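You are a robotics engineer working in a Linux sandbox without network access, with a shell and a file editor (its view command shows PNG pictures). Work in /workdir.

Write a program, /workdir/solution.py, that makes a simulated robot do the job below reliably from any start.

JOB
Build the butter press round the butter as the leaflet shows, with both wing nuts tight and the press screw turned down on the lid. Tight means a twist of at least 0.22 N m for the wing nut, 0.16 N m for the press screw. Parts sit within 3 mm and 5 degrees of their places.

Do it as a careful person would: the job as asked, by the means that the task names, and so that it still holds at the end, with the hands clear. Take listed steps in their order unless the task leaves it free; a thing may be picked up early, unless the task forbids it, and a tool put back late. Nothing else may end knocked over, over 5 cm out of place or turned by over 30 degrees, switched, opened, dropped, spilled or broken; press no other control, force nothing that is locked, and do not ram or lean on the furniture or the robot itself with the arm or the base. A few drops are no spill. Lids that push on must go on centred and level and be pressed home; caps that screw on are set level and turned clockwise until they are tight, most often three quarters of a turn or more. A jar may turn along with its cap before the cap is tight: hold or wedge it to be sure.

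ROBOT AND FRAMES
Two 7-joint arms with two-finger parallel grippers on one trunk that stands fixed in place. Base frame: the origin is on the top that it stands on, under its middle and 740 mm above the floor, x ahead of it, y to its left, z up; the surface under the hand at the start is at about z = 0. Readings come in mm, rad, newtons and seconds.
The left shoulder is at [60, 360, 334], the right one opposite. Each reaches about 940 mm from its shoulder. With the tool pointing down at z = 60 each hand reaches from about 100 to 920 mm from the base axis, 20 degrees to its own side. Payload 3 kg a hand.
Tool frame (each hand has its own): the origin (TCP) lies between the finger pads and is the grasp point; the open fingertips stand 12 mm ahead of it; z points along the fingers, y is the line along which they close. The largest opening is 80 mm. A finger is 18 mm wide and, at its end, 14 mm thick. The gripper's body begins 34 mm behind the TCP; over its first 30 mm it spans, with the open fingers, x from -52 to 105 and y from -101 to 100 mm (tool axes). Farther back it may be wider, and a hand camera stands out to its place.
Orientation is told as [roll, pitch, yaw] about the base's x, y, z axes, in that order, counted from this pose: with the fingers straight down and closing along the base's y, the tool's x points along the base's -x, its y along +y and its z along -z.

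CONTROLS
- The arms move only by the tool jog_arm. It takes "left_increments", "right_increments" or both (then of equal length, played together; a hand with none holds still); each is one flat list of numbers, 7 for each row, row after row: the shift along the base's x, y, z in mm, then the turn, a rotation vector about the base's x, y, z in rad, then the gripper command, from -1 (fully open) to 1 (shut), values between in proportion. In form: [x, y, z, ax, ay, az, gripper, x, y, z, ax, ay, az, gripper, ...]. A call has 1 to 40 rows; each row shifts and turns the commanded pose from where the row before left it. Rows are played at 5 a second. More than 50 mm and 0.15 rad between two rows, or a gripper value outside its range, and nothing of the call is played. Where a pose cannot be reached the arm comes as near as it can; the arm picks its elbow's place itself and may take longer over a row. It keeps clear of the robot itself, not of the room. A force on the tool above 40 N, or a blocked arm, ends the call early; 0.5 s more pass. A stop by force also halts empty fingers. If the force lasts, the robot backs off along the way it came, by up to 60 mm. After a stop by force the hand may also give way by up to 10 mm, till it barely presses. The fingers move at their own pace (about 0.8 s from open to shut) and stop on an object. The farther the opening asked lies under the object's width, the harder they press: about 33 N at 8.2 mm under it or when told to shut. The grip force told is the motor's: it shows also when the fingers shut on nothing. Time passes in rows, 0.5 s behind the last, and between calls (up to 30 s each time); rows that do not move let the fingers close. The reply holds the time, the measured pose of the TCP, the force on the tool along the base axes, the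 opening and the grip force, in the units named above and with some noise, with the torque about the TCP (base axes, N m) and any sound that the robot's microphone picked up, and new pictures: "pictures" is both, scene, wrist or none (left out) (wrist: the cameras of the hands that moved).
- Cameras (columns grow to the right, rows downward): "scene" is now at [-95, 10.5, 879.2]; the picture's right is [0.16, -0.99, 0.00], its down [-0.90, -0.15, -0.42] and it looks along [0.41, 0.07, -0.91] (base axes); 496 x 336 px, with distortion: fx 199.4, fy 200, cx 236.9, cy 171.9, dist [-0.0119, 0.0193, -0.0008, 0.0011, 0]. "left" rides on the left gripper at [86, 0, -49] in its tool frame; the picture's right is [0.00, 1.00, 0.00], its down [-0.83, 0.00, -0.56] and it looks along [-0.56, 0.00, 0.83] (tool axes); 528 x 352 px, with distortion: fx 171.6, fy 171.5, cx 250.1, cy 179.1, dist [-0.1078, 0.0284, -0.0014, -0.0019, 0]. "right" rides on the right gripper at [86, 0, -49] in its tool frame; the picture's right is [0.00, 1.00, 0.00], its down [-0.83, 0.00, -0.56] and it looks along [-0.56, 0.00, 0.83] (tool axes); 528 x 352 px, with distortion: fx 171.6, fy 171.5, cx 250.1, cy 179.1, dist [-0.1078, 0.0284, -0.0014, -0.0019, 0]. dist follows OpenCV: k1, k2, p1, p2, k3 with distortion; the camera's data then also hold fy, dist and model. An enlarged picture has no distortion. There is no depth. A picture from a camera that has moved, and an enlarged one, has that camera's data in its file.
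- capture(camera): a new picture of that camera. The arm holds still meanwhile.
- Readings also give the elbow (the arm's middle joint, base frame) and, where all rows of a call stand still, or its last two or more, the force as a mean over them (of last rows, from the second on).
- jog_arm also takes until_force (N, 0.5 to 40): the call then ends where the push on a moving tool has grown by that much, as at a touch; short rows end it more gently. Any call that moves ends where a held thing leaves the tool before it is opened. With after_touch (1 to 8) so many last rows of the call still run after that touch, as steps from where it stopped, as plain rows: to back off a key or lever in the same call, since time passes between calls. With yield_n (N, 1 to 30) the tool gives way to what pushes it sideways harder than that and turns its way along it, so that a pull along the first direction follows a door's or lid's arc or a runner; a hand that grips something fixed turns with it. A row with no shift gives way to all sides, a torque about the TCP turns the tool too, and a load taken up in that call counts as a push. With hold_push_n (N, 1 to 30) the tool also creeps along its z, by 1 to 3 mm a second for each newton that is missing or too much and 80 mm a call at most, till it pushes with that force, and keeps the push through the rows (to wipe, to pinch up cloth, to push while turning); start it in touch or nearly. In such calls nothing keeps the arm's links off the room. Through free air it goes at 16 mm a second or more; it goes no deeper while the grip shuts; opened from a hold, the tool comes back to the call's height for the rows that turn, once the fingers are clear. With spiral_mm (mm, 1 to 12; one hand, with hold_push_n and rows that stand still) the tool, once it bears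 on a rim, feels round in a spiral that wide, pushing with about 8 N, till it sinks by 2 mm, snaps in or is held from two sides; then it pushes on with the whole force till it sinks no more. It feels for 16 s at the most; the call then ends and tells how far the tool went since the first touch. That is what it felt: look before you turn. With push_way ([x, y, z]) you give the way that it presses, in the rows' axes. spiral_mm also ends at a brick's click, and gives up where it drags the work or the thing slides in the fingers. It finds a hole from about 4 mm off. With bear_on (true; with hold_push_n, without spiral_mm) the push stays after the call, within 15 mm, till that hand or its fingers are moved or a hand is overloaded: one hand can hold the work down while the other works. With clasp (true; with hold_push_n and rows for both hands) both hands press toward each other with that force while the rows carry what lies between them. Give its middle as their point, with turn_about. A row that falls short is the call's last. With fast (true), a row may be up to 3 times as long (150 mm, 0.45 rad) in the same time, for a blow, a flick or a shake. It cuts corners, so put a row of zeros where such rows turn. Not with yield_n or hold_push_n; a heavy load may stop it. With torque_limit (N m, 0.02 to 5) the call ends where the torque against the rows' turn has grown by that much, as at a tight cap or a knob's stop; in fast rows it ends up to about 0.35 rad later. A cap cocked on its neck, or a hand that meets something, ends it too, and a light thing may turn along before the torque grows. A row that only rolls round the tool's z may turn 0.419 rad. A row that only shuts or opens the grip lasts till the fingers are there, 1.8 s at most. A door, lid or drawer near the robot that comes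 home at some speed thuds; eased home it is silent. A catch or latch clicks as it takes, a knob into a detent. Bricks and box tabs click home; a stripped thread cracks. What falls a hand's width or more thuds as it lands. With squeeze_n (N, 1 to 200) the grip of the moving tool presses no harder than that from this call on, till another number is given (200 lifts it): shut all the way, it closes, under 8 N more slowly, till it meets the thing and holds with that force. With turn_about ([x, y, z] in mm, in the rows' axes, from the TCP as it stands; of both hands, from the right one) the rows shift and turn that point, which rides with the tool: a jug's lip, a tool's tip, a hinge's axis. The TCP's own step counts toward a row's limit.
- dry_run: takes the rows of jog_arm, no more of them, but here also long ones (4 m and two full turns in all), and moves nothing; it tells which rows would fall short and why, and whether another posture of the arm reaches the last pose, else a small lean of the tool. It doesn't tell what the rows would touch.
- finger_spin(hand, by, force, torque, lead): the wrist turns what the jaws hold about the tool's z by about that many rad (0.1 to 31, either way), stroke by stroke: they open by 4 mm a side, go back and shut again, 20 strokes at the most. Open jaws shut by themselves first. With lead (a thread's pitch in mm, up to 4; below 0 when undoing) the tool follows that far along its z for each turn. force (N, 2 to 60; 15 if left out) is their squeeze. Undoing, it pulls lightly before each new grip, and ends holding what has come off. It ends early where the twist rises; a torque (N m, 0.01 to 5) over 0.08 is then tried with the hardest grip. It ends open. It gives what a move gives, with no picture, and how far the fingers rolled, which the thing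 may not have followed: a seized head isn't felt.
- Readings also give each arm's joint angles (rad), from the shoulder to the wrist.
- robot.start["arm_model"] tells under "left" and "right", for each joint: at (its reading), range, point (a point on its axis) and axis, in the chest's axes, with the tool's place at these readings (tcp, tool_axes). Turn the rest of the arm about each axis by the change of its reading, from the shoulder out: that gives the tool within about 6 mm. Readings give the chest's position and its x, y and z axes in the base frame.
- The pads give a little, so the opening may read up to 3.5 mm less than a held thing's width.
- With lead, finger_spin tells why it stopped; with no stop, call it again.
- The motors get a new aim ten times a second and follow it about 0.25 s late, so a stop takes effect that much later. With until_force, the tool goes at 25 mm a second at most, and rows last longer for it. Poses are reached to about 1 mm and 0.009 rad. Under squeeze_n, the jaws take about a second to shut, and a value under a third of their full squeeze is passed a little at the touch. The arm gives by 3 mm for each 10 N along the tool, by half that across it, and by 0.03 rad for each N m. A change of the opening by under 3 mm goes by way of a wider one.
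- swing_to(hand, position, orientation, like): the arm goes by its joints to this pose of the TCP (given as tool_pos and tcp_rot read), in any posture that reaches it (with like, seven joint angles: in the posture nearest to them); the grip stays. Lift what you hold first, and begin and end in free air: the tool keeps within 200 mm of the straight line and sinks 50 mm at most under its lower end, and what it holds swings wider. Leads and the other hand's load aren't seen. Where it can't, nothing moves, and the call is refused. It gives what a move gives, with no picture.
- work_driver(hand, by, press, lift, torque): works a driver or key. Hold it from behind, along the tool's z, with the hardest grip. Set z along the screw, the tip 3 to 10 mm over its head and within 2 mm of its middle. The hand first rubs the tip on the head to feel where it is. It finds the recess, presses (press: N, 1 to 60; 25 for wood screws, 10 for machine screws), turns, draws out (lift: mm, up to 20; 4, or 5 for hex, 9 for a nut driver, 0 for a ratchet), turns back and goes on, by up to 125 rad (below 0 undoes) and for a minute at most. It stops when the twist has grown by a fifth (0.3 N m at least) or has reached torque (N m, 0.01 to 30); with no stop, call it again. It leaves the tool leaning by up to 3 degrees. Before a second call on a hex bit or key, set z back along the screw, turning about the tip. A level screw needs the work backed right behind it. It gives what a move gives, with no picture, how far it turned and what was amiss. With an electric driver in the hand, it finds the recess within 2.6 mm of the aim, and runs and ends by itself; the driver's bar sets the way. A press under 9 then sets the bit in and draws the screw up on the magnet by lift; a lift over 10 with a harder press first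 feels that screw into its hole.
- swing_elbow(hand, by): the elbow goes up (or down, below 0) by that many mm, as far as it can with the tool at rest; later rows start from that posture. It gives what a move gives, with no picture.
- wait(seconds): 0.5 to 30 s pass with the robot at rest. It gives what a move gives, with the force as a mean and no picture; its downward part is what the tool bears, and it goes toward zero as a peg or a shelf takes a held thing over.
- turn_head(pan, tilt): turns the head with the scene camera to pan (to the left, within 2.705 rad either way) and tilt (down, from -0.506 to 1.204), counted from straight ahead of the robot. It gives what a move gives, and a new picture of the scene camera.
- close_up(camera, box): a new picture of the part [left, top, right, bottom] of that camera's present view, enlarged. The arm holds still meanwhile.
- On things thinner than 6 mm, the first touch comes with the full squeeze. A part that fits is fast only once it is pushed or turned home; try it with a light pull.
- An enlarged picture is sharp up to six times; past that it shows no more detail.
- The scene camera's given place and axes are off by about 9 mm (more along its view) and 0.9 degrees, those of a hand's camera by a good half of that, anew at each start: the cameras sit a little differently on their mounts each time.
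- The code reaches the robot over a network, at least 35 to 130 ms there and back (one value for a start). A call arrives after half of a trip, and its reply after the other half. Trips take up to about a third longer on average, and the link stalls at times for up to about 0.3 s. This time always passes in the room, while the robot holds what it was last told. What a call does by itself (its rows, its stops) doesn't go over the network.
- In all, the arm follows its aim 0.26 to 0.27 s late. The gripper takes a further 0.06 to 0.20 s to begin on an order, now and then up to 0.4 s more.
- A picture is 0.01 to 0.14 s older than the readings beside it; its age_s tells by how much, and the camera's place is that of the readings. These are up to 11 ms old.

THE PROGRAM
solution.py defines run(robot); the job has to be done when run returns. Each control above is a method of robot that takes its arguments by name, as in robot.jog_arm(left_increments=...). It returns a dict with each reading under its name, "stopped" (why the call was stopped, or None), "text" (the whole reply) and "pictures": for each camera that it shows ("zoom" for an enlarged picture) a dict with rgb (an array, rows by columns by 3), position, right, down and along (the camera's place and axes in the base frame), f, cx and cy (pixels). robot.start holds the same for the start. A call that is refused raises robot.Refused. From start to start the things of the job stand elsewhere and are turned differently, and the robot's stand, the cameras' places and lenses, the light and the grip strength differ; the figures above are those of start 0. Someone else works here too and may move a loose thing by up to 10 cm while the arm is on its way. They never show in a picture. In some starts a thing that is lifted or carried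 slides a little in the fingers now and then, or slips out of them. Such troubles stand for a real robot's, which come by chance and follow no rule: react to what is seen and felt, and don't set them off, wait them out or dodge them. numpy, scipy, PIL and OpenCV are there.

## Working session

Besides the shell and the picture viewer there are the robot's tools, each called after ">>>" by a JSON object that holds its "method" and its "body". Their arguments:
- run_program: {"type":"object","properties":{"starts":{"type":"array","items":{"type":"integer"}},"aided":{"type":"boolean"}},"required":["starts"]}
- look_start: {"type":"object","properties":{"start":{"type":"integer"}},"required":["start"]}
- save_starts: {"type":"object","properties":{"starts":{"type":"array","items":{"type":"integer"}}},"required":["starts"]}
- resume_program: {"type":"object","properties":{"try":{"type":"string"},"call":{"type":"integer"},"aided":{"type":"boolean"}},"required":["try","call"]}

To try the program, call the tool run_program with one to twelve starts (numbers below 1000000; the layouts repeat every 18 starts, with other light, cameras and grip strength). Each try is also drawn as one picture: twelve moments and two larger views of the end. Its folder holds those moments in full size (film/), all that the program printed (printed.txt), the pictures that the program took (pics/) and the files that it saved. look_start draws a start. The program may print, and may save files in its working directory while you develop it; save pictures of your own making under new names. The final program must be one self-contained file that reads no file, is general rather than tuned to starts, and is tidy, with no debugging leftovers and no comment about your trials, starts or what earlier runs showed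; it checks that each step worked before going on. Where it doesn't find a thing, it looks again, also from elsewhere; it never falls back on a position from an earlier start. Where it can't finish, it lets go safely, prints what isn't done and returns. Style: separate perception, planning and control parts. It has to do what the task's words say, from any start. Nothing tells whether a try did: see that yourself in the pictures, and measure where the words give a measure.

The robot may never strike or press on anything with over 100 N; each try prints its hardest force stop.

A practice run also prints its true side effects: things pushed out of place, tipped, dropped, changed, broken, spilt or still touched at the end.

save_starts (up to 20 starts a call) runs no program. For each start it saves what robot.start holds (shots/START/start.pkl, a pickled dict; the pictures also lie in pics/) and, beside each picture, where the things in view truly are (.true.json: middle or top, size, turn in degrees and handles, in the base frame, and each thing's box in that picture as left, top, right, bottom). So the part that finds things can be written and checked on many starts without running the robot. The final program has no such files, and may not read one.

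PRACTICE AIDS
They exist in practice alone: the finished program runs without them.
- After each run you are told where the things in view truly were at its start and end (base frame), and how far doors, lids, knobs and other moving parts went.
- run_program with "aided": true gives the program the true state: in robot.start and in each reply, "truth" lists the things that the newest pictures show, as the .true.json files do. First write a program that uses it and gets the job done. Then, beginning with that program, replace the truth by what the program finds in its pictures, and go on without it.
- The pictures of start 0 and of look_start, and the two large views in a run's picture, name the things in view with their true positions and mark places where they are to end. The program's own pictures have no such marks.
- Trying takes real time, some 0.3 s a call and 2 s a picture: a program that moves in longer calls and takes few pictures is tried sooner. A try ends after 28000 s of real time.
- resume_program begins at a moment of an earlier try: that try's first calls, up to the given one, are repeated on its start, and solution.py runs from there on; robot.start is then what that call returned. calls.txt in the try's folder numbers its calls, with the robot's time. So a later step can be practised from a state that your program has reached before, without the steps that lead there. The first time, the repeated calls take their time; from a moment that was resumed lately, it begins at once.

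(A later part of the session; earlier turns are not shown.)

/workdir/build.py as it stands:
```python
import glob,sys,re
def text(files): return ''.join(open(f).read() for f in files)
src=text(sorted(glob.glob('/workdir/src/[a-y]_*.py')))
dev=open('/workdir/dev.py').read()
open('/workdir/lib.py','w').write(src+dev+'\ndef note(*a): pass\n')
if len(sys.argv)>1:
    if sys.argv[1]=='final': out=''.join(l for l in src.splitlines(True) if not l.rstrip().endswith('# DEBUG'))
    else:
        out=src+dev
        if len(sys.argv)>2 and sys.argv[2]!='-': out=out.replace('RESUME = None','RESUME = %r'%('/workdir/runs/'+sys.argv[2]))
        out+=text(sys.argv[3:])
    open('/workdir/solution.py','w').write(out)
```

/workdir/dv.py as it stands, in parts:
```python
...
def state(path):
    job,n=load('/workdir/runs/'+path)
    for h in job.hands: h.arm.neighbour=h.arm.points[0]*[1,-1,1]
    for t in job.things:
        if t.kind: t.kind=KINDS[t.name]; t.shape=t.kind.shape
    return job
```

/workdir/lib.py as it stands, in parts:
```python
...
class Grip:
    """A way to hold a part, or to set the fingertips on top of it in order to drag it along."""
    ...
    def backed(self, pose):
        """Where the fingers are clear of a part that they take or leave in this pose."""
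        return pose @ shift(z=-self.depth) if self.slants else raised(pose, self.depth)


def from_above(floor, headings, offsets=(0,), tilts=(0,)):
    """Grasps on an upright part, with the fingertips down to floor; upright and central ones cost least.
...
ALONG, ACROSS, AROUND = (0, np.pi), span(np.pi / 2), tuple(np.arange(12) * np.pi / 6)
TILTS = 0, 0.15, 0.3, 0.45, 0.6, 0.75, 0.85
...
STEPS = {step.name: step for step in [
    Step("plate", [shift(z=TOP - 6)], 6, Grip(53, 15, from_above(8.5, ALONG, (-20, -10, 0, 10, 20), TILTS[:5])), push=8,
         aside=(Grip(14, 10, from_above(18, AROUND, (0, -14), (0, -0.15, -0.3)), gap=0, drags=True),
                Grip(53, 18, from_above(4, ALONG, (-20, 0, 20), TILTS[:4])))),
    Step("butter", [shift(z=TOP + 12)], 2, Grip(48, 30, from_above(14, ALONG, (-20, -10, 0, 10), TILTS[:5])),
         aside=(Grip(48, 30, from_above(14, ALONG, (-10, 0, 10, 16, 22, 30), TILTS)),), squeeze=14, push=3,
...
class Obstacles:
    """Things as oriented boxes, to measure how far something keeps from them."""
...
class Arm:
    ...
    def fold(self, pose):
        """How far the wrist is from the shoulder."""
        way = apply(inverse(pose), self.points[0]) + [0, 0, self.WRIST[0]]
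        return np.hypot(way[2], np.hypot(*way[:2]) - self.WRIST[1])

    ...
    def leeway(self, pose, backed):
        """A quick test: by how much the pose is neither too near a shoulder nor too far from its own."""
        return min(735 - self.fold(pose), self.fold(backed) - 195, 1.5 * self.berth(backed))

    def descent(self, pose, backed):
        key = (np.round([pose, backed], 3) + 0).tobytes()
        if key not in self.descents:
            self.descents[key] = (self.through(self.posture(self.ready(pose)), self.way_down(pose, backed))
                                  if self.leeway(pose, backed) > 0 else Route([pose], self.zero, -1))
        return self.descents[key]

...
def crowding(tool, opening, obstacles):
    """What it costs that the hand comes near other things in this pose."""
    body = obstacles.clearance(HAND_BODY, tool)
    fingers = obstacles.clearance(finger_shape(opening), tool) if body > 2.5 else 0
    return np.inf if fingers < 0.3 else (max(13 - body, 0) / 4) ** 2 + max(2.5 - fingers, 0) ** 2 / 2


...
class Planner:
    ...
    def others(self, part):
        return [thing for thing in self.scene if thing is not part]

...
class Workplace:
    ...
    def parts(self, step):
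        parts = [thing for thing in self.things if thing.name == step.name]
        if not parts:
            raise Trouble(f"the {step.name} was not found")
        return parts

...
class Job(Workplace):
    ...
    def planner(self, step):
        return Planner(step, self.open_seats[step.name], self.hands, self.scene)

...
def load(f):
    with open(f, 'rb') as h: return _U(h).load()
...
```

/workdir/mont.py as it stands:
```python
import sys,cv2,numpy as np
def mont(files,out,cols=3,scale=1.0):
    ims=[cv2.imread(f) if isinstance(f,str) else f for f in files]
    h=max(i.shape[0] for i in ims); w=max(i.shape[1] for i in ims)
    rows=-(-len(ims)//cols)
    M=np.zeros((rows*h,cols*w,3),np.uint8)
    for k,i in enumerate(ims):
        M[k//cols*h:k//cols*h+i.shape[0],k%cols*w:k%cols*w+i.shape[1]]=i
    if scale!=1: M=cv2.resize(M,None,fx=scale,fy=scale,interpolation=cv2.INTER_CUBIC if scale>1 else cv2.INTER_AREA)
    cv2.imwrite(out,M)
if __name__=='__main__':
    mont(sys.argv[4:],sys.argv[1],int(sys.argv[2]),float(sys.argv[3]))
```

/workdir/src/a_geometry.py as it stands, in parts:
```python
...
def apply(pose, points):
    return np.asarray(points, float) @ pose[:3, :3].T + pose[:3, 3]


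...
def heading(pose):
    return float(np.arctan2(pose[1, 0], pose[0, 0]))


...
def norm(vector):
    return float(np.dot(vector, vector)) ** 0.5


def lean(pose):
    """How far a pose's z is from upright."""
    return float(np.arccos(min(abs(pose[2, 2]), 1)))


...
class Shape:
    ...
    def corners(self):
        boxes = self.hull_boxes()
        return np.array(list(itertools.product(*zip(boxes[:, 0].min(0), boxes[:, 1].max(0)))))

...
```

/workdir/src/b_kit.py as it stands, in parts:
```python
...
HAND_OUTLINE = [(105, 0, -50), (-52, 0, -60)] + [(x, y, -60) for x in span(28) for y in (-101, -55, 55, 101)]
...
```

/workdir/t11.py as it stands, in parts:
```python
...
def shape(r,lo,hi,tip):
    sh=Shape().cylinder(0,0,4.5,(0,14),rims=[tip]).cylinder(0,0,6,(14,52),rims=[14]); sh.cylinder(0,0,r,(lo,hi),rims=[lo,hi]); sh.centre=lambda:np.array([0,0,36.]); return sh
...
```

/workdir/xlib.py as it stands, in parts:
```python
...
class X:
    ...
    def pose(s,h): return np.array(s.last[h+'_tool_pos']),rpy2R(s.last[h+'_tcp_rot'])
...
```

```bash
cd /workdir && ./lg 033_start115 0 3000 170 'found|close look|verify|insert|turn|gripped|sight|dry|held' | head -70; cat allplan; cat dv.py
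```

```text
  24   51.4 calibrated [0.85 0.84 0.86 0.85 0.83 0.83] [[-5.3 3.3 -2.44](0 -14 6) [-3.1 1.81 3.5](10 7 8)] <board [338.3 32.2 -0] 89.1 err [0.34 -0.76 -0] -0.9 t0>
  43  108.0 plan plate right drag 3.4 [0 0 32.3] 0.30 0.70 [158.5 156.8] 
  48  120.1 dragged [-0.12 1.76 -0.10](3 -2 0) [0.30 2.90 5.1] 14.3
  56  134.8 plan plate right fit 2.54 [-20.0 0 20.5] 0 0.11 [338.3 32.1] 
  79  187.9 plan crossbar left drag 12.1 [0 0 32.0] 0 0.81 [457.3 132.8] 
  85  201.2 dragged [-0.95 0.93 -0.50](2 0 -1) [0.10 0.20 2] 24.8
  89  205.6 TROUBLE the crossbar is not where it was [[457.8 133.2 101.4]]
 117  258.6 locate 0.39 0.77 <crossbar [459.4 132.2 -1.12] 93.0 err [0.39 -0.81 -2.12] 0.0 t0> [0 0 1] v111 v114 v117
 119  272.2 plan butter left carry 3.5 [0 0 29.3] 0.60 0.08 [337.9 7.4] 
 128  294.2 set down [-0.32 0.06 0](1 0 -1)
 140  318.4 plan butter right fit 1.50 [10.0 0 27.3] 0.15 1.14 [338.3 32.4] 
 161  355.8 plan side left fit -0.61 [0 0 76.5] 0 0.57 [303.5 32.3] 
 168  366.6 TROUBLE the part slipped out of the fingers [[468.3 388.2 102.3]]
 196  414.0 locate 0.17 0.82 <side [467.8 387.7 8.2] -64.9 err [0.86 -0.68 0.16] -0.9 t0> [0.01 -0.01 1] v190 v193 v196
 198  424.3 plan side left fit -0.61 [0 0 76.5] 0 0.56 [304.0 32.7] 
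 217  460.6 plan side left fit 1.52 [0 0 79.4] 0.45 0.09 [372.9 32.0] 
 242  513.9 plan end right fit 2.09 [0 15.0 69.8] 0.60 0.92 [337.6 -23.7] 
 260  548.5 plan end right fit 2.28 [0 -15.0 69.8] 0.60 0.57 [339.8 88.7] 
 274  575.6 TROUBLE the end has shifted in the fingers [[323.8 89.8 170.0]]
 274  575.6 park 2.08 [220.0 60.0]
 277  588.3 set down [0.46 -0.06 2.68](-5 0 3)
 304  631.2 locate 0.23 0.86 <end [219.5 60.5 -0.20] 43.3 err [-0.41 -0.54 -0.20] -0.7 t0> [0 0 1] v298 v301 v304
 311  654.7 plan end right fit 3.0 [0 15.0 69.8] 0.60 1.15 [339.3 88.9] 
 329  687.7 plan clamp right fit 4.4 [0 -20.0 44.7] 0.45 0.80 [339.2 102.1] 
 351  728.5 swing left [-0.30 0.55 0](-4 -3 3) [-0.33 0.01 0.33 -0.01 -0.01 0.01 0]
 352  728.5 plan clamp left fit 4.8 [0 20.0 44.7] 0.45 0.94 [337.1 -38.1] 
 374  770.0 plan lid right fit -0.55 [0 0 28.0] 0 0.12 [338.3 32.7] 
 396  810.6 plan crossbar left fit 3.8 [30.0 0 20.5] 0 0.67 [338.1 31.7] 
 414  840.1 plan nut left fit 1.05 [0 0 13.5] 0 0.88 [336.6 -75.7] 
 473  969.6 stop stopped in row 3 (left hand): the torque grew by the amount asked; the commanded pose is now the measured one [336.9 -74.6 163.4] [1.10 0 0.60] [0 -0.05 
 491  998.3 plan nut right carry 2.29 [0 0 19.1] 0.85 0.39 [338.7 -19.3] 
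 500 1017.4 set down [0.29 0.45 0](1 3 -1)
 507 1027.8 plan nut right fit 0.99 [0 0 13.5] 0 0.87 [341.4 140.7] 
 514 1038.8 TROUBLE the part slipped out of the fingers [[340.9 141.4 201.1]]
 538 1077.1 locate -0.01 0.38 <nut [315.3 99.7 85.8] -156.2 err [-31.5 26.6 -64.8] 75.8 t0> [-0.75 0.31 0.58] v532 v535 v538
 564 1130.8 locate 0 0.38 <nut [324.0 103.9 44.0] -94.7 err [-25.0 28.0 -112.6] -42.7 t0> [-0.98 0.19 0.03] v558 v561 v564
 573 1147.1 locate -0.07 0.43 <nut [295.6 97.6 85.2] -3.4 err [-31.5 22.4 -73.5] 48.6 t0> [0.99 -0.01 -0.16] v567 v570 v573
 590 1188.5 swing left [0.60 -0.28 -0.18](0 4 0) [-0.46 0 0.47 0 -0.01 -0.01 0.01]
 598 1196.7 locate 0.04 0.51 <nut [334.6 80.1 153.0] -26.0 err [0.64 -4.8 -6.6] 26.0 t0> [0.95 0.21 -0.24] v592 v595 v598
 612 1227.2 locate 0.01 0.48 <nut [307.7 -39.2 94.9] 22.2 err [-25.2 36.9 -72.3] -88.8 t0> [0.38 0.05 -0.92] v606 v609 v612
 625 1255.1 locate 0 0.41 <nut [291.3 104.4 76.7] -7.6 err [-37.7 25.3 -85.0] 44.4 t0> [0.90 0.12 -0.43] v619 v622 v625
 654 1317.8 locate -0.01 0.20 <nut [427.4 -223.6 36.2] -166.9 err [92.9 -159.3 -120.4] 82.1 t0> [0.03 -1 0.03] v648 v651 v654
 666 1343.5 locate -0.01 0.39 <nut [289.5 100.5 65.8] -22.5 err [-39.3 26.6 -85.4] 29.5 t0> [-0.81 -0.24 0.53] v660 v663 v666
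 696 1409.4 locate 0 0.44 <nut [318.8 -42.7 77.7] -121.2 err [-29.0 32.9 -77.2] -52.2 t0> [-0.93 0.33 0.19] v690 v693 v696
 709 1439.4 locate 0 0.44 <nut [317.1 97.5 82.4] -120.9 err [-31.9 22.5 -74.4] -68.9 t0> [-1 0.04 0.02] v703 v706 v709
 735 1489.7 locate -0.03 0.34 <nut [290.1 103.8 90.2] -36.2 err [-38.1 29.4 -62.0] 15.8 t0> [-0.85 -0.31 0.44] v729 v732 v735
 764 1547.3 locate 0 0.42 <nut [322.2 -39.2 42.7] 47.9 err [-25.2 36.0 -117.7] -63.1 t0> [-0.90 -0.32 -0.31] v758 v761 v764
 777 1576.5 locate -0.01 0.39 <nut [291.0 104.0 85.0] -32.9 err [-37.5 27.5 -77.2] 19.1 t0> [0.86 -0.18 -0.47] v771 v774 v777
 803 1628.7 locate 0 0.43 <nut [290.5 103.2 85.0] 122.9 err [-36.9 28.2 -68.8] -5.1 t0> [0.88 0.39 0.29] v797 v800 v803
 833 1689.5 locate 0 0.45 <nut [322.2 -42.0 81.1] -40.4 err [-24.8 32.6 -80.4] 28.6 t0> [-0.85 0.32 -0.41] v827 v830 v833
 846 1719.0 locate 0.01 0.47 <nut [336.9 66.0 148.1] 19.3 err [-0.25 1.92 -8.1] 71.3 t0> [-0.98 -0.17 0.08] v840 v843 v846
 855 1737.2 locate 0 0.44 <nut [301.1 102.5 83.6] -18.0 err [-32.6 27.5 -63.2] 34.0 t0> [-0.37 -0.12 0.92] v849 v852 v855
 881 1790.8 locate 0.01 0.44 <nut [333.6 79.3 152.6] -85.5 err [1.20 -5.1 -5.4] -33.5 t0> [0.99 -0.05 -0.10] v875 v878 v881
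 910 1853.0 locate 0 0.44 <nut [320.1 -39.6 57.8] 46.5 err [-27.3 36.2 -102.6] -64.5 t0> [-0.89 -0.34 -0.31] v904 v907 v910
 923 1883.8 locate -0.01 0.42 <nut [316.9 97.3 82.9] -110.9 err [-32.1 22.6 -74.0] -58.9 t0> [-1 0.03 0.01] v917 v920 v923
 949 1935.6 locate -0.12 0.25 <nut [315.4 99.4 57.9] -7.0 err [-31.6 25.0 -105.3] 45.0 t0> [-0.83 0.02 -0.56] v943 v946 v949
 958 1953.6 locate -0.01 0.37 <nut [290.1 104.0 92.5] -62.3 err [-37.1 29.6 -62.7] -10.3 t0> [-0.93 -0.32 0.16] v952 v955 v958
 988 2015.4 locate 0.01 0.46 <nut [300.1 -39.1 94.8] -170.1 err [-33.2 34.2 -72.4] 78.9 t0> [-0.31 -0.20 -0.93] v982 v985 v988
1001 2044.6 locate -0.02 0.36 <nut [290.6 103.6 87.7] -32.2 err [-37.5 28.8 -64.4] 19.8 t0> [-0.86 -0.25 0.45] v995 v998 v1001
1027 2096.6 locate 0.03 0.49 <nut [333.6 79.3 149.7] -56.1 err [2.03 -3.8 -11.0] -4.1 t0> [0.94 -0.02 -0.33] v1021 v1024 v1027
1036 2113.8 locate -0.03 0.32 <nut [317.2 101.8 87.9] -152.5 err [-29.3 28.2 -62.2] 79.5 t0> [-0.70 0.33 0.63] v1030 v1033 v1036
1053 2155.4 swing left [0.40 0.52 -0.38](-4 3 1) [-0.47 0 0.47 0 -0.01 0 0.01]
1061 2163.5 locate 0.03 0.48 <nut [333.3 80.1 150.0] -47.9 err [1.16 -3.3 -11.1] 4.1 t0> [0.93 0.04 -0.37] v1055 v1058 v1061
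1075 2194.1 locate 0.01 0.47 <nut [326.1 -39.8 45.8] 45.4 err [-21.3 36.2 -114.9] -65.6 t0> [-0.87 -0.36 -0.34] v1069 v1072 v1075
1088 2222.6 locate -0.01 0.37 <nut [319.6 102.1 89.2] -67.5 err [-29.1 26.2 -69.7] -15.5 t0> [-0.86 0.47 -0.18] v1082 v1085 v1088
1117 2288.6 locate -0.01 0.17 <nut [433.7 -216.2 65.5] -177.4 err [97.7 -152.1 -92.3] 71.6 t0> [-0.49 -0.87 -0.08] v1111 v1114 v1117
1129 2314.7 locate 0.03 0.52 <nut [334.2 78.4 148.8] -25.5 err [1.45 -6.1 -10.2] 26.5 t0> [0.98 0.13 -0.18] v1123 v1126 v1129
1159 2378.3 locate -0.03 0.30 <nut [309.6 -34.5 68.5] -1.3 err [-31.6 35.7 -79.5] 67.7 t0> [0.42 0.40 0.82] v1153 v1156 v1159
1172 2409.7 locate 0.01 0.46 <nut [332.0 80.4 154.3] -114.6 err [1.53 -2.56 -3.5] -62.6 t0> [0.98 -0.19 -0.08] v1166 v1169 v1172
1198 2461.7 locate -0.03 0.47 <nut [335.0 79.5 149.3] 121.8 err [2.93 -4.1 -11.2] -6.2 t0> [-0.95 0.01 -0.31] v1192 v1195 v1198
#!/bin/bash
cd /workdir; python build.py; export OMP_NUM_THREADS=1
a=("$@"); [ $# = 0 ] && a=($(seq 0 17)); h=$(( (${#a[@]}+1)/2 ))
(timeout 570 python t2.py ${a[@]:0:$h} > tmp/o1.txt 2>&1 & timeout 570 python t2.py ${a[@]:$h} > tmp/o2.txt 2>&1; wait); cat tmp/o1.txt tmp/o2.txt | sed 's/\. / /g; s/\.\]/]/g; s/\[ /[/g; s/ tilt0.00//; s/ sk0.00//; s/ off0//; s/ n[0-9]* / /; s/ w[0-9]* / /' | awk '/^start/{printf "\n%s:",$2;next}{printf " |%s",$0}' | sed 's/  */ /g'
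from lib import *
import pickle,time
from mont import mont
NAMES={'press board':'board','pattern plate':'plate','butter block':'butter','long mould side':'side','short mould end':'end','brass clamp':'clamp','pressing lid':'lid','crossbar':'crossbar','wing nut':'nut','press screw':'screw','grooved block':'rack','holding block':'block','butter dish':'dish'}
def pose_of(p):
    T=shift(*p[0]); T[:3,:3]=p[1]; return T
def view_of(s,mounts,w=80):
    return View(s['pic'],mounts[s['hand']],[Thing('f',finger_shape(w),pose_of(s['pose']))])
def truth_things(T):
    out=[]
    for t in T:
        if t['name'] in NAMES:
            n=NAMES[t['name']];k=KINDS[n]; out.append(Thing(n,k.shape,shift(*t['centre'][:2],k.foot)@turn(z=np.radians(t['yaw'])),k))
    return out
def draw(view,things,scene=None,s=2):
    im=np.ascontiguousarray(cv2.resize(view.image[...,::-1].clip(0,255).astype(np.uint8),None,fx=s,fy=s,interpolation=cv2.INTER_CUBIC))
    for m in match_edges([view],things,things if scene is None else scene,0):
        g,a=m.errors(1.3*m.blur)
        for u,b in zip(m.pixels,a): cv2.circle(im,tuple(int(v) for v in ((u+.5)*s-.5)*16),16,(0,255,0) if b>.4 else (0,0,255),-1,cv2.LINE_AA,4)
    return im
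def err(t,T):
    c=[x for x in T if x.name==t.name]
    if not c: return np.zeros(3)
    x=min(c,key=lambda x:norm(x.pose[:2,3]-t.pose[:2,3])); p=t.kind.period
    return np.r_[t.pose[:2,3]-x.pose[:2,3], np.degrees((heading(t.pose)-heading(x.pose)+p/2)%p-p/2) if p else 0]

def state(path):
    job,n=load('/workdir/runs/'+path)
    for h in job.hands: h.arm.neighbour=h.arm.points[0]*[1,-1,1]
    for t in job.things:
        if t.kind: t.kind=KINDS[t.name]; t.shape=t.kind.shape
    return job
```

```bash
cd /workdir && ls -d runs/*_start5 runs/*_start113 runs/*_start23 2>/dev/null; for d in runs/*_start5 runs/*_start113; do echo $d; grep -E 'plan nut|no nut|found nut' $d/log.txt | head -6 | cut -c1-140; done; grep -E ' dry ' runs/03*/log.txt | grep -v 'dry ok' | grep -v 033_start113 | cut -c1-250 | head -20
```

```text
runs/006_start5
runs/010_start5
runs/011_start5
runs/012_start5
runs/013_start5
runs/014_start5
runs/027_start113
runs/031_start5
runs/032_start113
runs/033_start113
runs/006_start5
runs/010_start5
  30   57.0 found nut <nut [215.1 -336.9 -0.00] 74.2 err [0.13 0.06 -0.00] -1.8 t0>
  30   57.0 found nut <nut [200.1 -203.8 -0.00] 93.2 err [-0.88 -0.79 -0.00] -0.8 t0>
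runs/011_start5
runs/012_start5
runs/013_start5
runs/014_start5
runs/031_start5
  37   70.2 found nut <nut [215.3 -336.7 -0.00] 74.6 err [0.31 0.30 0.25] -1.4 t0>
  37   70.2 found nut <nut [200.7 -203.4 -0.00] 94.3 err [-0.29 -0.41 0.25] 0.3 t0>
 258  461.8 plan nut left fit 1.82 [0.00 0.00 13.5] 0.00 1.01 [336.4 -55.6]
 284  506.2 noplan nut
runs/027_start113
  37   73.1 found nut <nut [215.3 -335.3 0.00] 76.8 err [0.28 1.75 0.25] 0.8 t0>
  37   73.1 found nut <nut [200.4 -202.1 -0.00] 92.6 err [-0.63 0.91 0.25] -1.4 t0>
runs/032_start113
  37   72.5 found nut <nut [215.5 -336.7 0.00] 75.7 err [0.46 0.32 0.00] -0.3 t0>
  37   72.5 found nut <nut [200.8 -203.1 -0.00] 93.1 err [-0.22 -0.15 -0.00] -0.9 t0>
runs/033_start113
  37   74.0 found nut <nut [215.5 -335.8 -0.00] 75.3 err [0.50 1.22 -0.00] -0.7 t0>
  37   74.0 found nut <nut [200.7 -202.8 0.00] 93.5 err [-0.32 0.20 0.00] -0.5 t0>
 752 1650.7 plan nut left fit 3.1 [0.00 0.00 13.5] 0.00 1.01 [337.2 -55.1] 
 800 1765.5   no nut left 11.7 [0.00 0.00 13.5] 0.00 1.02
 806 1782.9   no nut right 5.6 [0.00 0.00 16.6] 0.85 0.06
 808 1788.8 plan nut right carry 6.4 [0.00 0.00 16.8] 0.75 0.12 [322.2 -0.84] 
runs/030_start122/log.txt:  43  112.0 dry right hand would fall short: row 14, 15, 16, 17 (row 14: the arm would meet the other arm; short by 5.0 mm and 0.0 rad; another posture of the arm reaches the last pose)
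runs/030_start122/log.txt:  45  114.2 dry right hand would fall short: row 14 (row 14: the arm would meet the other arm; short by 11.0 mm and 0.0 rad; another posture of the arm reaches the last pose)
runs/030_start122/log.txt:  47  117.7 dry right hand would fall short: row 13, 14 (row 13: the arm would meet the other arm; short by 10.0 mm and 0.0 rad; another posture of the arm reaches the last pose)
runs/030_start122/log.txt:  65  169.1 dry right hand would fall short: row 14, 15, 16, 17 (row 14: the arm would meet the other arm; short by 5.0 mm and 0.0 rad; another posture of the arm reaches the last pose)
runs/030_start122/log.txt:  67  171.3 dry right hand would fall short: row 14 (row 14: the arm would meet the other arm; short by 11.0 mm and 0.0 rad; another posture of the arm reaches the last pose)
runs/030_start122/log.txt:  69  174.5 dry right hand would fall short: row 13, 14 (row 13: the arm would meet the other arm; short by 10.0 mm and 0.0 rad; another posture of the arm reaches the last pose)
runs/030_start122/log.txt:  87  226.6 dry right hand would fall short: row 14, 15, 16, 17 (row 14: the arm would meet the robot's body; short by 4.0 mm and 0.0 rad; another posture of the arm reaches the last pose)
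runs/030_start122/log.txt:  89  229.5 dry right hand would fall short: row 14 (row 14: the arm would meet the other arm; short by 11.0 mm and 0.0 rad; another posture of the arm reaches the last pose)
runs/030_start122/log.txt:  91  232.8 dry right hand would fall short: row 13, 14 (row 13: the arm would meet the other arm; short by 12.0 mm and 0.0 rad; another posture of the arm reaches the last pose)
runs/030_start122/log.txt: 109  280.7 dry right hand would fall short: row 14, 15, 16, 17 (row 14: the arm would meet the robot's body; short by 4.0 mm and 0.0 rad; another posture of the arm reaches the last pose)
runs/030_start122/log.txt: 111  283.6 dry right hand would fall short: row 14 (row 14: the arm would meet the other arm; short by 11.0 mm and 0.0 rad; another posture of the arm reaches the last pose)
runs/030_start122/log.txt: 113  286.8 dry right hand would fall short: row 13, 14 (row 13: the arm would meet the other arm; short by 10.0 mm and 0.0 rad; another posture of the arm reaches the last pose)
runs/030_start122/log.txt: 131  335.8 dry right hand would fall short: row 14, 15, 16, 17 (row 14: the arm would meet the other arm; short by 5.0 mm and 0.0 rad; another posture of the arm reaches the last pose)
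runs/030_start122/log.txt: 133  337.9 dry right hand would fall short: row 14 (row 14: the arm would meet the other arm; short by 11.0 mm and 0.0 rad; another posture of the arm reaches the last pose)
runs/030_start122/log.txt: 135  341.2 dry right hand would fall short: row 13, 14 (row 13: the arm would meet the other arm; short by 10.0 mm and 0.0 rad; another posture of the arm reaches the last pose)
runs/030_start123/log.txt:  43  110.2 dry right hand would fall short: row 12, 13, 14, 15, 16, 17 (row 12: the arm would meet the other arm; short by 12.0 mm and 0.0 rad; another posture of the arm reaches the last pose)
runs/030_start123/log.txt:  45  115.2 dry right hand would fall short: row 13, 14, 15 (row 13: the arm would meet the other arm; short by 29.0 mm and 0.0 rad; another posture of the arm reaches the last pose)
runs/030_start123/log.txt:  47  127.0 dry right hand would fall short: row 14 (row 14: the arm would meet the other arm; short by 7.0 mm and 0.0 rad; another posture of the arm reaches the last pose)
runs/030_start123/log.txt:  65  193.7 dry right hand would fall short: row 12, 13, 14, 15, 16, 17 (row 12: the arm would meet the other arm; short by 12.0 mm and 0.0 rad; another posture of the arm reaches the last pose)
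runs/030_start123/log.txt:  67  199.2 dry right hand would fall short: row 13, 14, 15 (row 13: the arm would meet the other arm; short by 29.0 mm and 0.0 rad; another posture of the arm reaches the last pose)grep: runs/006_start5/log.txt: No such file or directory
```

```bash
cd /workdir && cat > t20.py <<'E'
from dv import *
import sys
job=state('033_start113/state909.pkl')
step=STEPS['nut']; pl=job.planner(step); part=job.parts(step)[0]
print(part.pose[:3,3], np.degrees(heading(part.pose)))
print([ (t.name, t.pose[:2,3].round()) for t in job.things])
for hand in job.hands:
  for grip in (step.grip,)+step.aside:
    for c,g in grip.grasps:
        pick=part.pose@g; arm=hand.arm
        obstacles=Obstacles(pl.others(part))
        lw=arm.leeway(pick,grip.backed(pick))
        if lw>-30:
            r=arm.descent(pick,grip.backed(pick))
            print(hand.side,grip.width,round(lean(pick),2),'zdir',pick[:3,2].round(2),'cam',pick[:2,0].round(1),'lw',round(lw),'fold',round(arm.fold(pick)),round(arm.fold(grip.backed(pick))),'crowd',round(crowding(pick,grip.opening,obstacles),1),'room',round(r.room,2), r.joints.round(2))
E
python build.py; ./py t20.py
```

```text
[ 2.15267400e+02 -3.36124354e+02 -8.55493454e-12] 75.68692476212256
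[('leaflet', array([539.,  66.])), ('leaflet', array([ 421., -523.])), ('leaflet', array([540.,  -8.])), ('leaflet', array([536., 141.])), ('rack', array([452., 376.])), ('block', array([ 463., -230.])), ('screw', array([ 453., -287.])), ('nut', array([ 215., -336.])), ('dish', array([ 504., -489.])), ('clutter', array([263., 403.])), ('clutter', array([ 108., -573.])), ('clutter', array([ 230., -494.])), ('clutter', array([ 300., -591.])), ('clutter', array([138., 652.])), ('clutter', array([274., 442.]))]
left 17 0.75 zdir [-0.17 -0.66 -0.73] cam [-0.2 -0.7] lw -18 fold 557 548 crowd 2.1 room -1 [ 0.09  0.13  0.04  2.15 -0.01  0.87  0.13]
left 17 0.85 zdir [-0.19 -0.73 -0.66] cam [-0.2 -0.6] lw -9 fold 555 545 crowd 0.9 room -1 [ 0.09  0.13  0.04  2.15 -0.01  0.87  0.13]
left 41 0.3 zdir [-0.29  0.07 -0.96] cam [-0.9  0.2] lw -28 fold 664 661 crowd inf room -1 [ 0.09  0.13  0.04  2.15 -0.01  0.87  0.13]
left 41 0.45 zdir [-0.42  0.11 -0.9 ] cam [-0.9  0.2] lw -15 fold 682 679 crowd inf room -1 [ 0.09  0.13  0.04  2.15 -0.01  0.87  0.13]
left 41 0.6 zdir [-0.55  0.14 -0.83] cam [-0.8  0.2] lw 2 fold 700 697 crowd inf room -1 [-0.19  1.02  1.92  0.55 -0.61  1.77  1.31]
left 41 0.75 zdir [-0.66  0.17 -0.73] cam [-0.7  0.2] lw 15 fold 720 716 crowd inf room -1 [-0.91  1.04  2.86  0.55 -1.32  1.66  1.66]
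left 41 0.85 zdir [-0.73  0.19 -0.66] cam [-0.6  0.2] lw 2 fold 733 729 crowd inf room -1 [-1.3   1.06  2.86  0.55 -1.81  1.57  1.88]
left 41 0.0 zdir [ 0.  0. -1.] cam [ 1.  -0.2] lw 11 fold 635 631 crowd inf room 0.61 [ 1.33  0.95  0.03  1.45 -0.03  0.74 -2.02]
left 41 0.15 zdir [ 0.14 -0.04 -0.99] cam [ 1.  -0.2] lw 0 fold 622 619 crowd inf room 0.8 [ 1.38  0.93 -0.01  1.51 -0.21  0.65 -1.85]
left 41 0.3 zdir [ 0.29 -0.07 -0.96] cam [ 0.9 -0.2] lw -8 fold 613 609 crowd inf room -1 [ 0.09  0.13  0.04  2.15 -0.01  0.87  0.13]
left 41 0.45 zdir [ 0.42 -0.11 -0.9 ] cam [ 0.9 -0.2] lw -16 fold 605 601 crowd inf room -1 [ 0.09  0.13  0.04  2.15 -0.01  0.87  0.13]
left 41 0.6 zdir [ 0.55 -0.14 -0.83] cam [ 0.8 -0.2] lw -25 fold 601 596 crowd inf room -1 [ 0.09  0.13  0.04  2.15 -0.01  0.87  0.13]
right 17 0.6 zdir [-0.14 -0.55 -0.83] cam [-0.2 -0.8] lw -23 fold 184 172 crowd 3.4 room -1 [ 0.32  0.08  0.09  2.11 -0.01  0.96  0.41]
right 17 0.75 zdir [-0.17 -0.66 -0.73] cam [-0.2 -0.7] lw 4 fold 211 199 crowd 2.1 room 0.03 [ 0.14  0.28  0.3   2.96 -1.02  0.77  0.17]
right 17 0.85 zdir [-0.19 -0.73 -0.66] cam [-0.2 -0.6] lw 24 fold 231 219 crowd 0.9 room 0.14 [ 0.19  0.34  0.31  2.91 -0.95  0.87  0.17]
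right 41 0.45 zdir [-0.42  0.11 -0.9 ] cam [-0.9  0.2] lw -18 fold 186 177 crowd inf room -1 [ 0.32  0.08  0.09  2.11 -0.01  0.96  0.41]
right 41 0.6 zdir [-0.55  0.14 -0.83] cam [-0.8  0.2] lw 14 fold 218 209 crowd inf room 0.0 [ 0.15  0.19 -0.06  3.01  0.4   0.55 -0.06]
right 41 0.75 zdir [-0.66  0.17 -0.73] cam [-0.7  0.2] lw 47 fold 251 242 crowd inf room 0.14 [ 0.06  0.26 -0.03  2.91  0.3   0.72 -0.03]
right 41 0.85 zdir [-0.73  0.19 -0.66] cam [-0.6  0.2] lw 70 fold 273 265 crowd inf room 0.2 [ 0.04  0.32 -0.03  2.85  0.28  0.83 -0.02]
```

>>> {"method": "look_start", "body": {"start": 5}}

```text
clock: 0.0
left_tool_pos: [531.0, 314.9, 254.4]
left_tcp_rot: [0.0, 0.0, 0.0]
left_force: [0.1, 0.5, -1.4]
left_ft_torque: [0.0, -0.06, -0.01]
left_grip_width: 80.1
left_gripper_force: 0.1
left_joint angles: [0.061, -0.117, 0.035, 2.423, 0.005, 0.838, 0.091]
left_elbow: [103.4, 354.5, 659.3]
right_tool_pos: [574.5, -171.5, 329.9]
right_tcp_rot: [0.0, 0.0, 0.0]
right_force: [-0.1, -0.9, 0.5]
right_ft_torque: [-0.02, -0.03, -0.01]
right_grip_width: 80.1
right_gripper_force: 0.0
right_joint angles: [0.271, 0.003, 0.08, 2.07, 0.0, 1.068, 0.351]
right_elbow: [139.5, -330.3, 652.0]
chest position: [-0.2, 0.1, 334.0]
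chest axes: [[1.0, 0.0, 0.0], [0.0, 1.0, 0.0], [0.0, 0.0, 1.0]]
head pan, tilt: [0.227, 1.108]
pictures: runs/034_start5/pics/000_scene.png, runs/034_start5/pics/000_right.png, runs/034_start5/pics/000_left.png
```

View /workdir/runs/034_start5/pics/000_scene.png

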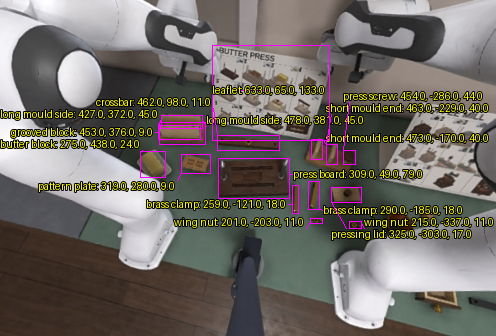

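```bash
cd /workdir && ls shots | head -50 | tr '\n' ' '; ./py - <<'E'
import json,glob
for f in glob.glob('shots/5/pics/*scene*.true.json'):
    d=json.load(open(f))
    for t in (d if isinstance(d,list) else d.get('things',d)):
        print({k:t[k] for k in t if k not in('box','handles')})
E
```

```text
0 1 10 11 12 13 14 15 16 17 2 3 4 5 6 7 8 9 {'name': 'press board', 'centre': [309.0, 49.0, 79.0], 'size': [260.0, 140.0, 158.0], 'yaw': -75.0, 'tilt': 0, 'foot_top_z': [0.0, 158.0]}
{'name': 'pattern plate', 'centre': [319.0, 280.0, 9.0], 'size': [98.0, 53.0, 18.0], 'yaw': -92.0, 'tilt': 0, 'foot_top_z': [0.0, 18.0]}
{'name': 'butter block', 'centre': [275.0, 438.0, 24.0], 'size': [92.0, 48.0, 40.0], 'yaw': -127.0, 'tilt': 0, 'foot_top_z': [4.0, 44.0]}
{'name': 'long mould side', 'centre': [427.0, 372.0, 45.0], 'size': [156.0, 14.0, 74.0], 'yaw': -79.0, 'tilt': 0, 'foot_top_z': [8.0, 82.0]}
{'name': 'short mould end', 'centre': [473.0, -170.0, 40.0], 'size': [13.0, 64.0, 64.0], 'yaw': -99.0, 'tilt': 0, 'foot_top_z': [8.0, 72.0]}
{'name': 'brass clamp', 'centre': [259.0, -121.0, 18.0], 'size': [13.0, 99.0, 36.0], 'yaw': -84.0, 'tilt': 0, 'foot_top_z': [0.0, 36.0]}
{'name': 'long mould side', 'centre': [478.0, 381.0, 45.0], 'size': [156.0, 14.0, 74.0], 'yaw': -79.0, 'tilt': 0, 'foot_top_z': [8.0, 82.0]}
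{'name': 'short mould end', 'centre': [463.0, -229.0, 40.0], 'size': [13.0, 64.0, 64.0], 'yaw': -99.0, 'tilt': 0, 'foot_top_z': [8.0, 72.0]}
{'name': 'brass clamp', 'centre': [290.0, -185.0, 18.0], 'size': [13.0, 99.0, 36.0], 'yaw': -95.0, 'tilt': 0, 'foot_top_z': [0.0, 36.0]}
{'name': 'pressing lid', 'centre': [325.0, -303.0, 17.0], 'size': [98.0, 53.0, 34.0], 'yaw': -76.0, 'tilt': 0, 'foot_top_z': [0.0, 34.0]}
{'name': 'crossbar', 'centre': [462.0, 98.0, 11.0], 'size': [250.0, 34.0, 22.0], 'yaw': -83.0, 'tilt': 0, 'foot_top_z': [0.0, 22.0]}
{'name': 'wing nut', 'centre': [201.0, -203.0, 11.0], 'size': [42.0, 17.0, 23.0], 'yaw': -86.0, 'tilt': 0, 'foot_top_z': [0.0, 23.0]}
{'name': 'wing nut', 'centre': [215.0, -337.0, 11.0], 'size': [42.0, 17.0, 23.0], 'yaw': -104.0, 'tilt': 0, 'foot_top_z': [0.0, 23.0]}
{'name': 'press screw', 'centre': [454.0, -286.0, 44.0], 'size': [42.0, 41.0, 72.0], 'yaw': -99.0, 'tilt': 0, 'foot_top_z': [8.0, 80.0]}
{'name': 'grooved block', 'centre': [453.0, 376.0, 9.0], 'size': [180.0, 96.0, 18.0], 'yaw': -79.0, 'tilt': 0, 'foot_top_z': [0.0, 18.0]}
{'name': 'leaflet', 'centre': [633.0, 65.0, 133.0], 'size': [420.0, 193.0, 265.0], 'yaw': -90.0, 'tilt': 0, 'foot_top_z': [0.0, 265.0]}
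```

```bash
cd /workdir && cat > t20.py <<'E'
from dv import *
import sys
job=state('033_start113/state909.pkl')
step=STEPS['nut']; pl=job.planner(step); part=job.parts(step)[0]
for t in job.things:
    if t.name=='clutter': print(t.pose[:2,3].round(), np.degrees(heading(t.pose)).round(), t.shape.corners().max(0).round())
def own(arm,pose):
    return np.linalg.norm(apply(pose, HAND_OUTLINE)[:, :2] - arm.points[0][:2], axis=1).min()
for hand in job.hands:
  for off in (-.45,0,.45):
    grip=Grip(17,25,from_above(1.5,np.add(ALONG,off),(0,),TILTS))
    for c,g in grip.grasps:
        pick=part.pose@g; arm=hand.arm
        obstacles=Obstacles(pl.others(part))
        lw=arm.leeway(pick,grip.backed(pick))
        if lw>-5:
            r=arm.descent(pick,grip.backed(pick))
            print(hand.side,off,round(lean(pick),2),'zdir',pick[:3,2].round(2),'lw',round(lw),'fold',round(arm.fold(grip.backed(pick))),'own',round(own(arm,pick)),'crowd',round(crowding(pick,grip.opening,obstacles),1),'room',round(r.room,2), r.joints.round(2))
E
./py t20.py
```

```text
[263. 403.] 90.0 [ 29.  57. 100.]
[ 108. -573.] 90.0 [ 37.  38. 100.]
[ 230. -494.] 90.0 [ 50.  48. 100.]
[ 300. -591.] 84.0 [ 22.  15. 100.]
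[138. 652.] 90.0 [ 46.  48. 100.]
[274. 442.] 53.0 [ 68.  47. 100.]
left -0.45 0.3 zdir [-0.19 -0.23 -0.96] lw 6 fold 600 own 607 crowd 0.0 room 0.08 [1.24 0.91 0.1  1.6  0.36 0.49 1.87]
left -0.45 0.45 zdir [-0.28 -0.33 -0.9 ] lw 13 fold 589 own 602 crowd 0.0 room 0.09 [1.18 0.9  0.17 1.63 0.6  0.43 1.61]
left -0.45 0.6 zdir [-0.36 -0.43 -0.83] lw 22 fold 580 own 599 crowd 0.0 room 0.11 [1.12 0.91 0.23 1.64 0.88 0.43 1.32]
left -0.45 0.75 zdir [-0.44 -0.52 -0.73] lw 35 fold 575 own 596 crowd 0.0 room 0.13 [1.08 0.92 0.26 1.63 1.15 0.49 1.05]
left -0.45 0.85 zdir [-0.48 -0.57 -0.66] lw 45 fold 573 own 595 crowd 0.0 room 0.14 [1.06 0.93 0.25 1.62 1.31 0.56 0.9 ]
right -0.45 0.6 zdir [-0.36 -0.43 -0.83] lw 2 fold 197 own 119 crowd 0.0 room -1 [ 0.12  0.08  0.19  3.04 -0.55  0.64 -0.01]
right -0.45 0.75 zdir [-0.44 -0.52 -0.73] lw 34 fold 229 own 128 crowd 0.0 room 0.13 [ 0.16  0.28  0.17  2.93 -0.62  0.73  0.1 ]
right -0.45 0.85 zdir [-0.48 -0.57 -0.66] lw 56 fold 251 own 135 crowd 0.0 room 0.15 [ 0.2   0.33  0.18  2.86 -0.57  0.84  0.1 ]
right 0 0.75 zdir [-0.17 -0.66 -0.73] lw 4 fold 199 own 93 crowd 2.1 room 0.03 [ 0.14  0.28  0.3   2.96 -1.02  0.77  0.17]
right 0 0.85 zdir [-0.19 -0.73 -0.66] lw 24 fold 219 own 98 crowd 0.9 room 0.14 [ 0.19  0.34  0.31  2.91 -0.95  0.87  0.17]
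```

```bash
cd /workdir && for d in runs/033_*; do echo "== $d"; grep -A4 -E 'plan crossbar [a-z]* (drag|carry)' $d/log.txt | grep -v -E 'dry|still|detect|off ' | cut -c1-170 | head -12; grep -m1 'found crossbar' $d/log.txt | cut -c1-120; done; cat t2.py
```

```text
== runs/033_start104
  74  169.8 plan crossbar right drag 5.6 [0.00 0.00 32.0] 0.00 0.85 [451.3 -49.3] 
  76  172.7 close look 0.76 [-0.46 1.13] <crossbar [468.8 -12.2 0.00] 92.9 err [-1.16 -0.15 -1.00] -0.1 t0> v76
  80  181.5 dragged [0.77 1.85 -0.20](2 -4 -2) [-0.30 2.70 5.0] 24.1
  85  187.0 close look 0.31 [4.1 1.90] <crossbar [456.2 -45.5 0.00] 115.0 err [-0.80 -0.54 -1.00] 17.0 t0> v85
  85  187.0 TROUBLE the crossbar is not where it was [[451.3 -48.0 102.6]]
--
 114  253.0 plan crossbar right drag 10.3 [0.00 0.00 32.0] 0.00 0.90 [447.4 -9.9] 
 116  255.9 close look 0.78 [-0.09 0.29] <crossbar [456.3 -45.6 0.00] 97.4 err [-0.70 -0.61 -1.00] -0.6 t0> v116
 120  264.6 stop stopped in row 13 (right hand): the force on the tool passed its limit at 40 N (the readings are from after the stop); the commanded pose is now the meas
 120  264.6 dragged [1.67 -6.6 0.00](4 -3 -61) [-0.50 -0.50 0.90] 24.6
 125  269.5 close look 0.35 [0.16 -1.25] <crossbar [449.2 -17.8 -0.00] 120.7 err [-0.79 -0.77 -1.00] 21.7 t0> v125
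--
  37   70.7 found crossbar <crossbar [469.3 -13.3 -0.00] 92.9 err [-0.70 -1.29 -1.00] -0.1 t0>
== runs/033_start110
  37   71.9 found crossbar <crossbar [432.9 101.3 0.00] 112.1 err [0.91 0.26 -1.00] 0.1 t0>
== runs/033_start111
  64  151.6 plan crossbar left drag 0.37 [0.00 0.00 32.0] 0.00 0.84 [438.8 51.8] 
  66  154.4 close look 0.82 [0.14 -0.36] <crossbar [492.9 60.4 0.00] 89.5 err [0.94 -0.58 -1.00] 0.5 t0> v66
  70  163.7 dragged [1.10 -1.26 -0.40](-0 -2 -1) [2.30 -0.30 4.7] 25.4
  75  168.8 close look 0.81 [2.58 0.46] <crossbar [442.5 51.0 0.00] 89.8 err [0.48 -0.03 -1.00] -0.2 t0> v75
  82  193.4 plan crossbar right carry 4.1 [0.00 0.00 20.5] 0.00 0.79 [148.0 84.0] 
  84  196.3 close look 0.85 [-0.16 -0.75] <crossbar [442.3 50.2 0.00] 89.9 err [0.32 -0.78 -1.00] -0.1 t0> v84
  87  201.5 gripped 34.1 [0.12 0.22 -0.10]
  91  212.0 set down [-0.41 -0.79 0.20](0 1 2)
  95  216.7 close look 0.84 [0.27 -1.27] <crossbar [148.3 82.7 0.00] 78.4 err [0.27 -0.27 -1.00] 0.4 t0> v95
  36   70.1 found crossbar <crossbar [492.8 60.8 -0.00] 89.5 err [0.80 -0.22 -1.00] 0.5 t0>
== runs/033_start113
  57  131.4 plan crossbar left drag 1.48 [0.00 0.00 32.0] 0.00 0.72 [444.3 179.0] 
  59  134.3 close look 0.71 [-0.01 0.47] <crossbar [462.3 98.4 0.00] 97.2 err [0.28 0.42 -1.00] 0.2 t0> v59
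  63  144.3 dragged [1.74 -0.12 -0.40](1 -2 4) [0.00 0.40 5.4] 25.3
  68  149.3 close look 0.40 [-1.04 0.18] <crossbar [445.0 179.0 -0.00] 120.1 err [-0.01 1.02 -1.00] 5.1 t0> v68
  68  149.3 TROUBLE the crossbar is not where it was [[446.1 179.8 101.9]]
  37   74.0 found crossbar <crossbar [462.3 98.0 -0.00] 97.2 err [0.29 -0.05 -1.00] 0.2 t0>
== runs/033_start114
  66  163.5 plan crossbar left drag 0.24 [0.00 0.00 32.0] 0.00 0.88 [434.7 38.5] 
  68  166.4 close look 0.84 [-0.47 0.26] <crossbar [461.2 56.7 0.00] 85.2 err [-0.75 -0.26 -1.00] 0.2 t0> v68
  72  174.8 dragged [0.76 -0.26 -0.30](0 -0 -2) [1.20 0.60 5.6] 25.3
  77  179.8 close look 0.83 [-0.09 0.49] <crossbar [435.4 38.7 0.00] 78.1 err [-0.62 -0.28 -1.00] 0.1 t0> v77
  80  194.6 plan crossbar left carry 3.7 [0.00 0.00 20.5] 0.00 0.85 [580.0 372.0] 
  82  197.5 close look 0.84 [0.94 0.39] <crossbar [436.3 39.1 0.00] 78.2 err [0.31 0.11 -1.00] 0.2 t0> v82
  85  202.8 gripped 34.0 [-0.49 -0.89 0.10]
  89  214.6 set down [-0.00 0.27 -0.10](2 -0 -2)
  93  218.4 close look 0.79 [-0.13 0.19] <crossbar [579.9 372.2 0.00] 89.6 err [-0.13 0.19 -1.00] -0.4 t0> v93
  37   72.2 found crossbar <crossbar [461.7 56.5 -0.00] 85.2 err [-0.28 -0.52 -1.00] 0.2 t0>
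== runs/033_start115
  79  187.9 plan crossbar left drag 12.1 [0.00 0.00 32.0] 0.00 0.81 [457.3 132.8] 
  81  190.7 close look 0.82 [0.02 1.71] <crossbar [475.3 35.5 0.00] 85.3 err [0.31 0.48 -1.00] -0.7 t0> v81
  85  201.2 dragged [-0.95 0.93 -0.50](2 -0 -1) [0.10 0.20 2.00] 24.8
  89  205.6 close look 0.35 [2.95 -0.57] <crossbar [459.3 133.1 -0.00] 75.7 err [0.29 0.12 -1.00] -17.3 t0> v89
  89  205.6 TROUBLE the crossbar is not where it was [[457.8 133.2 101.4]]
  37   73.3 found crossbar <crossbar [475.3 33.8 -0.00] 85.4 err [0.29 -1.23 -1.00] -0.6 t0>
== runs/033_start119
  78  179.4 plan crossbar left drag 1.18 [0.00 0.00 32.0] 0.00 0.80 [455.8 145.7] 
  80  182.2 close look 0.75 [-0.93 0.76] <crossbar [463.9 110.4 0.00] 87.8 err [-0.10 0.44 -1.00] -0.2 t0> v80
  84  190.2 dragged [0.81 -0.60 0.10](-3 -4 1) [0.00 -0.80 3.7] 25.1
  89  195.1 close look 0.75 [1.06 0.14] <crossbar [457.7 145.2 0.00] 83.2 err [0.70 0.22 -1.00] -0.8 t0> v89
  89  195.1 CHECKPOINT
  37   72.8 found crossbar <crossbar [464.8 109.7 0.00] 87.9 err [0.83 -0.32 -1.00] -0.1 t0>
== runs/033_start120
  36   71.5 found crossbar <crossbar [454.7 79.5 -0.00] 79.4 err [-0.30 -0.55 -1.00] 0.4 t0>
== runs/033_start122
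  76  173.7 plan crossbar right drag 6.0 [0.00 0.00 32.0] 0.00 0.86 [452.1 -47.6] 
  78  176.6 close look 0.79 [-0.09 0.04] <crossbar [470.0 -11.5 0.00] 93.1 err [-0.00 -0.53 -1.00] 0.1 t0> v78
  82  185.3 dragged [0.82 1.51 -0.10](3 -5 0) [-0.40 0.60 4.9] 24.4
  87  190.4 close look 0.37 [4.2 2.14] <crossbar [457.2 -43.9 0.00] 115.1 err [0.16 0.09 -1.00] 16.1 t0> v87
  87  190.4 TROUBLE the crossbar is not where it was [[450.8 -45.9 101.3]]
--
 116  254.9 plan crossbar right drag 9.6 [0.00 0.00 32.0] 0.00 0.90 [448.7 -7.9] 
 118  257.8 close look 0.81 [-0.55 -0.10] <crossbar [457.2 -44.0 0.00] -81.5 err [0.16 -0.01 -1.00] -0.5 t0> v118
 120  262.8 TROUBLE the crossbar is not where it was [[456.9 -44.4 23.9]]
--
 153  336.3 plan crossbar left carry 5.5 [15.0 -0.00 20.5] 0.00 0.57 [412.0 180.0] 
 155  339.2 close look 0.86 [-0.51 0.67] <crossbar [419.0 31.9 0.00] 98.2 err [0.05 0.93 -1.00] 0.2 t0> v155
  37   72.0 found crossbar <crossbar [470.1 -11.6 0.00] 93.1 err [0.09 -0.57 -1.00] 0.1 t0>
== runs/033_start124
  77  179.8 plan crossbar left drag 3.3 [0.00 0.00 32.0] 0.00 0.68 [439.0 92.5] 
  79  182.6 close look 0.79 [-0.48 0.35] <crossbar [456.5 20.9 0.00] 90.7 err [0.49 0.88 -1.00] -0.3 t0> v79
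  83  192.4 dragged [0.14 -0.80 -0.00](-1 -3 -5) [-1.00 -1.50 6.3] 25.5
  88  197.5 close look 0.43 [-1.19 0.94] <crossbar [437.9 92.7 0.00] 113.5 err [0.91 1.67 -1.00] 4.5 t0> v88
  88  197.5 TROUBLE the crossbar is not where it was [[439.5 92.6 102.2]]
  36   70.7 found crossbar <crossbar [457.0 20.5 0.00] 90.7 err [0.97 0.53 -1.00] -0.3 t0>
from scenes import *
import sys
np.set_printoptions(precision=0,suppress=True,linewidth=200)
def show(tag,p,t0):
    print(f'  {tag} {p.part.name} {p.part.pose[:2,3]}->{p.goal[:2,3]} {p.hand.side[0]} c{p.cost:.1f} off{np.hypot(*p.grasp[:2,3]):.0f} tilt{lean(p.grasp):.2f} w{p.grip.width} room{p.route.room:.2f} n{len(p.route.poses)} {time.time()-t0:.0f}s',flush=True)
first=lambda S: next(itertools.chain.from_iterable(S),None)
for s in map(int,sys.argv[1:]):
    scene=scene_of(s); hands=hands_of(s); B=scene[0]; print('start',s); T0=time.time()
    for n,step in STEPS.items():
        if n=='butter':
            bs=STEPS['crossbar']; bar=[t for t in scene if t.name=='crossbar'][0]; later=[Thing('mould',MOULD,B.pose)]
            for _ in range(3):
                t0=time.time(); P=Planner(bs,bs.seats,hands,scene)
                if next(P.within(scene+later).fittings([bar],EASY),None): break
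                p=first([P.detours(bar,later),P.detours(bar)])
                if not p: print('  NO PARK'); break
                show('drag' if p.grip.drags else 'CARRY',p,t0); bar.pose=p.goal
        seats=list(step.seats); tries=0
        while seats:
            t0=time.time(); parts=[t for t in scene if t.name==n]; P=Planner(step,seats,hands,scene)
            p=first(P.searches(parts,tries<3))
            if p and not p.step and tries<5:
                tries+=1; show('PINCH' if p.grip.slants else 'drag' if p.grip.drags else 'CARRY',p,t0); p.part.pose=p.goal; continue
            if not p: print('  NONE',n,[t.pose[:2,3] for t in parts],int(time.time()-t0)); part,goal=parts[0],B.pose@seats[0]
            else:
                part,goal=p.part,p.goal
                if p.cost>7 or time.time()-t0>8: show('fit',p,t0)
            scene.remove(part); B.shape=B.shape.joined(part.shape,inverse(B.pose)@goal)
            seats.pop(int(np.argmin([norm((B.pose@x-goal)[:3,3]) for x in seats])))
    print('  total',int(time.time()-T0))
```

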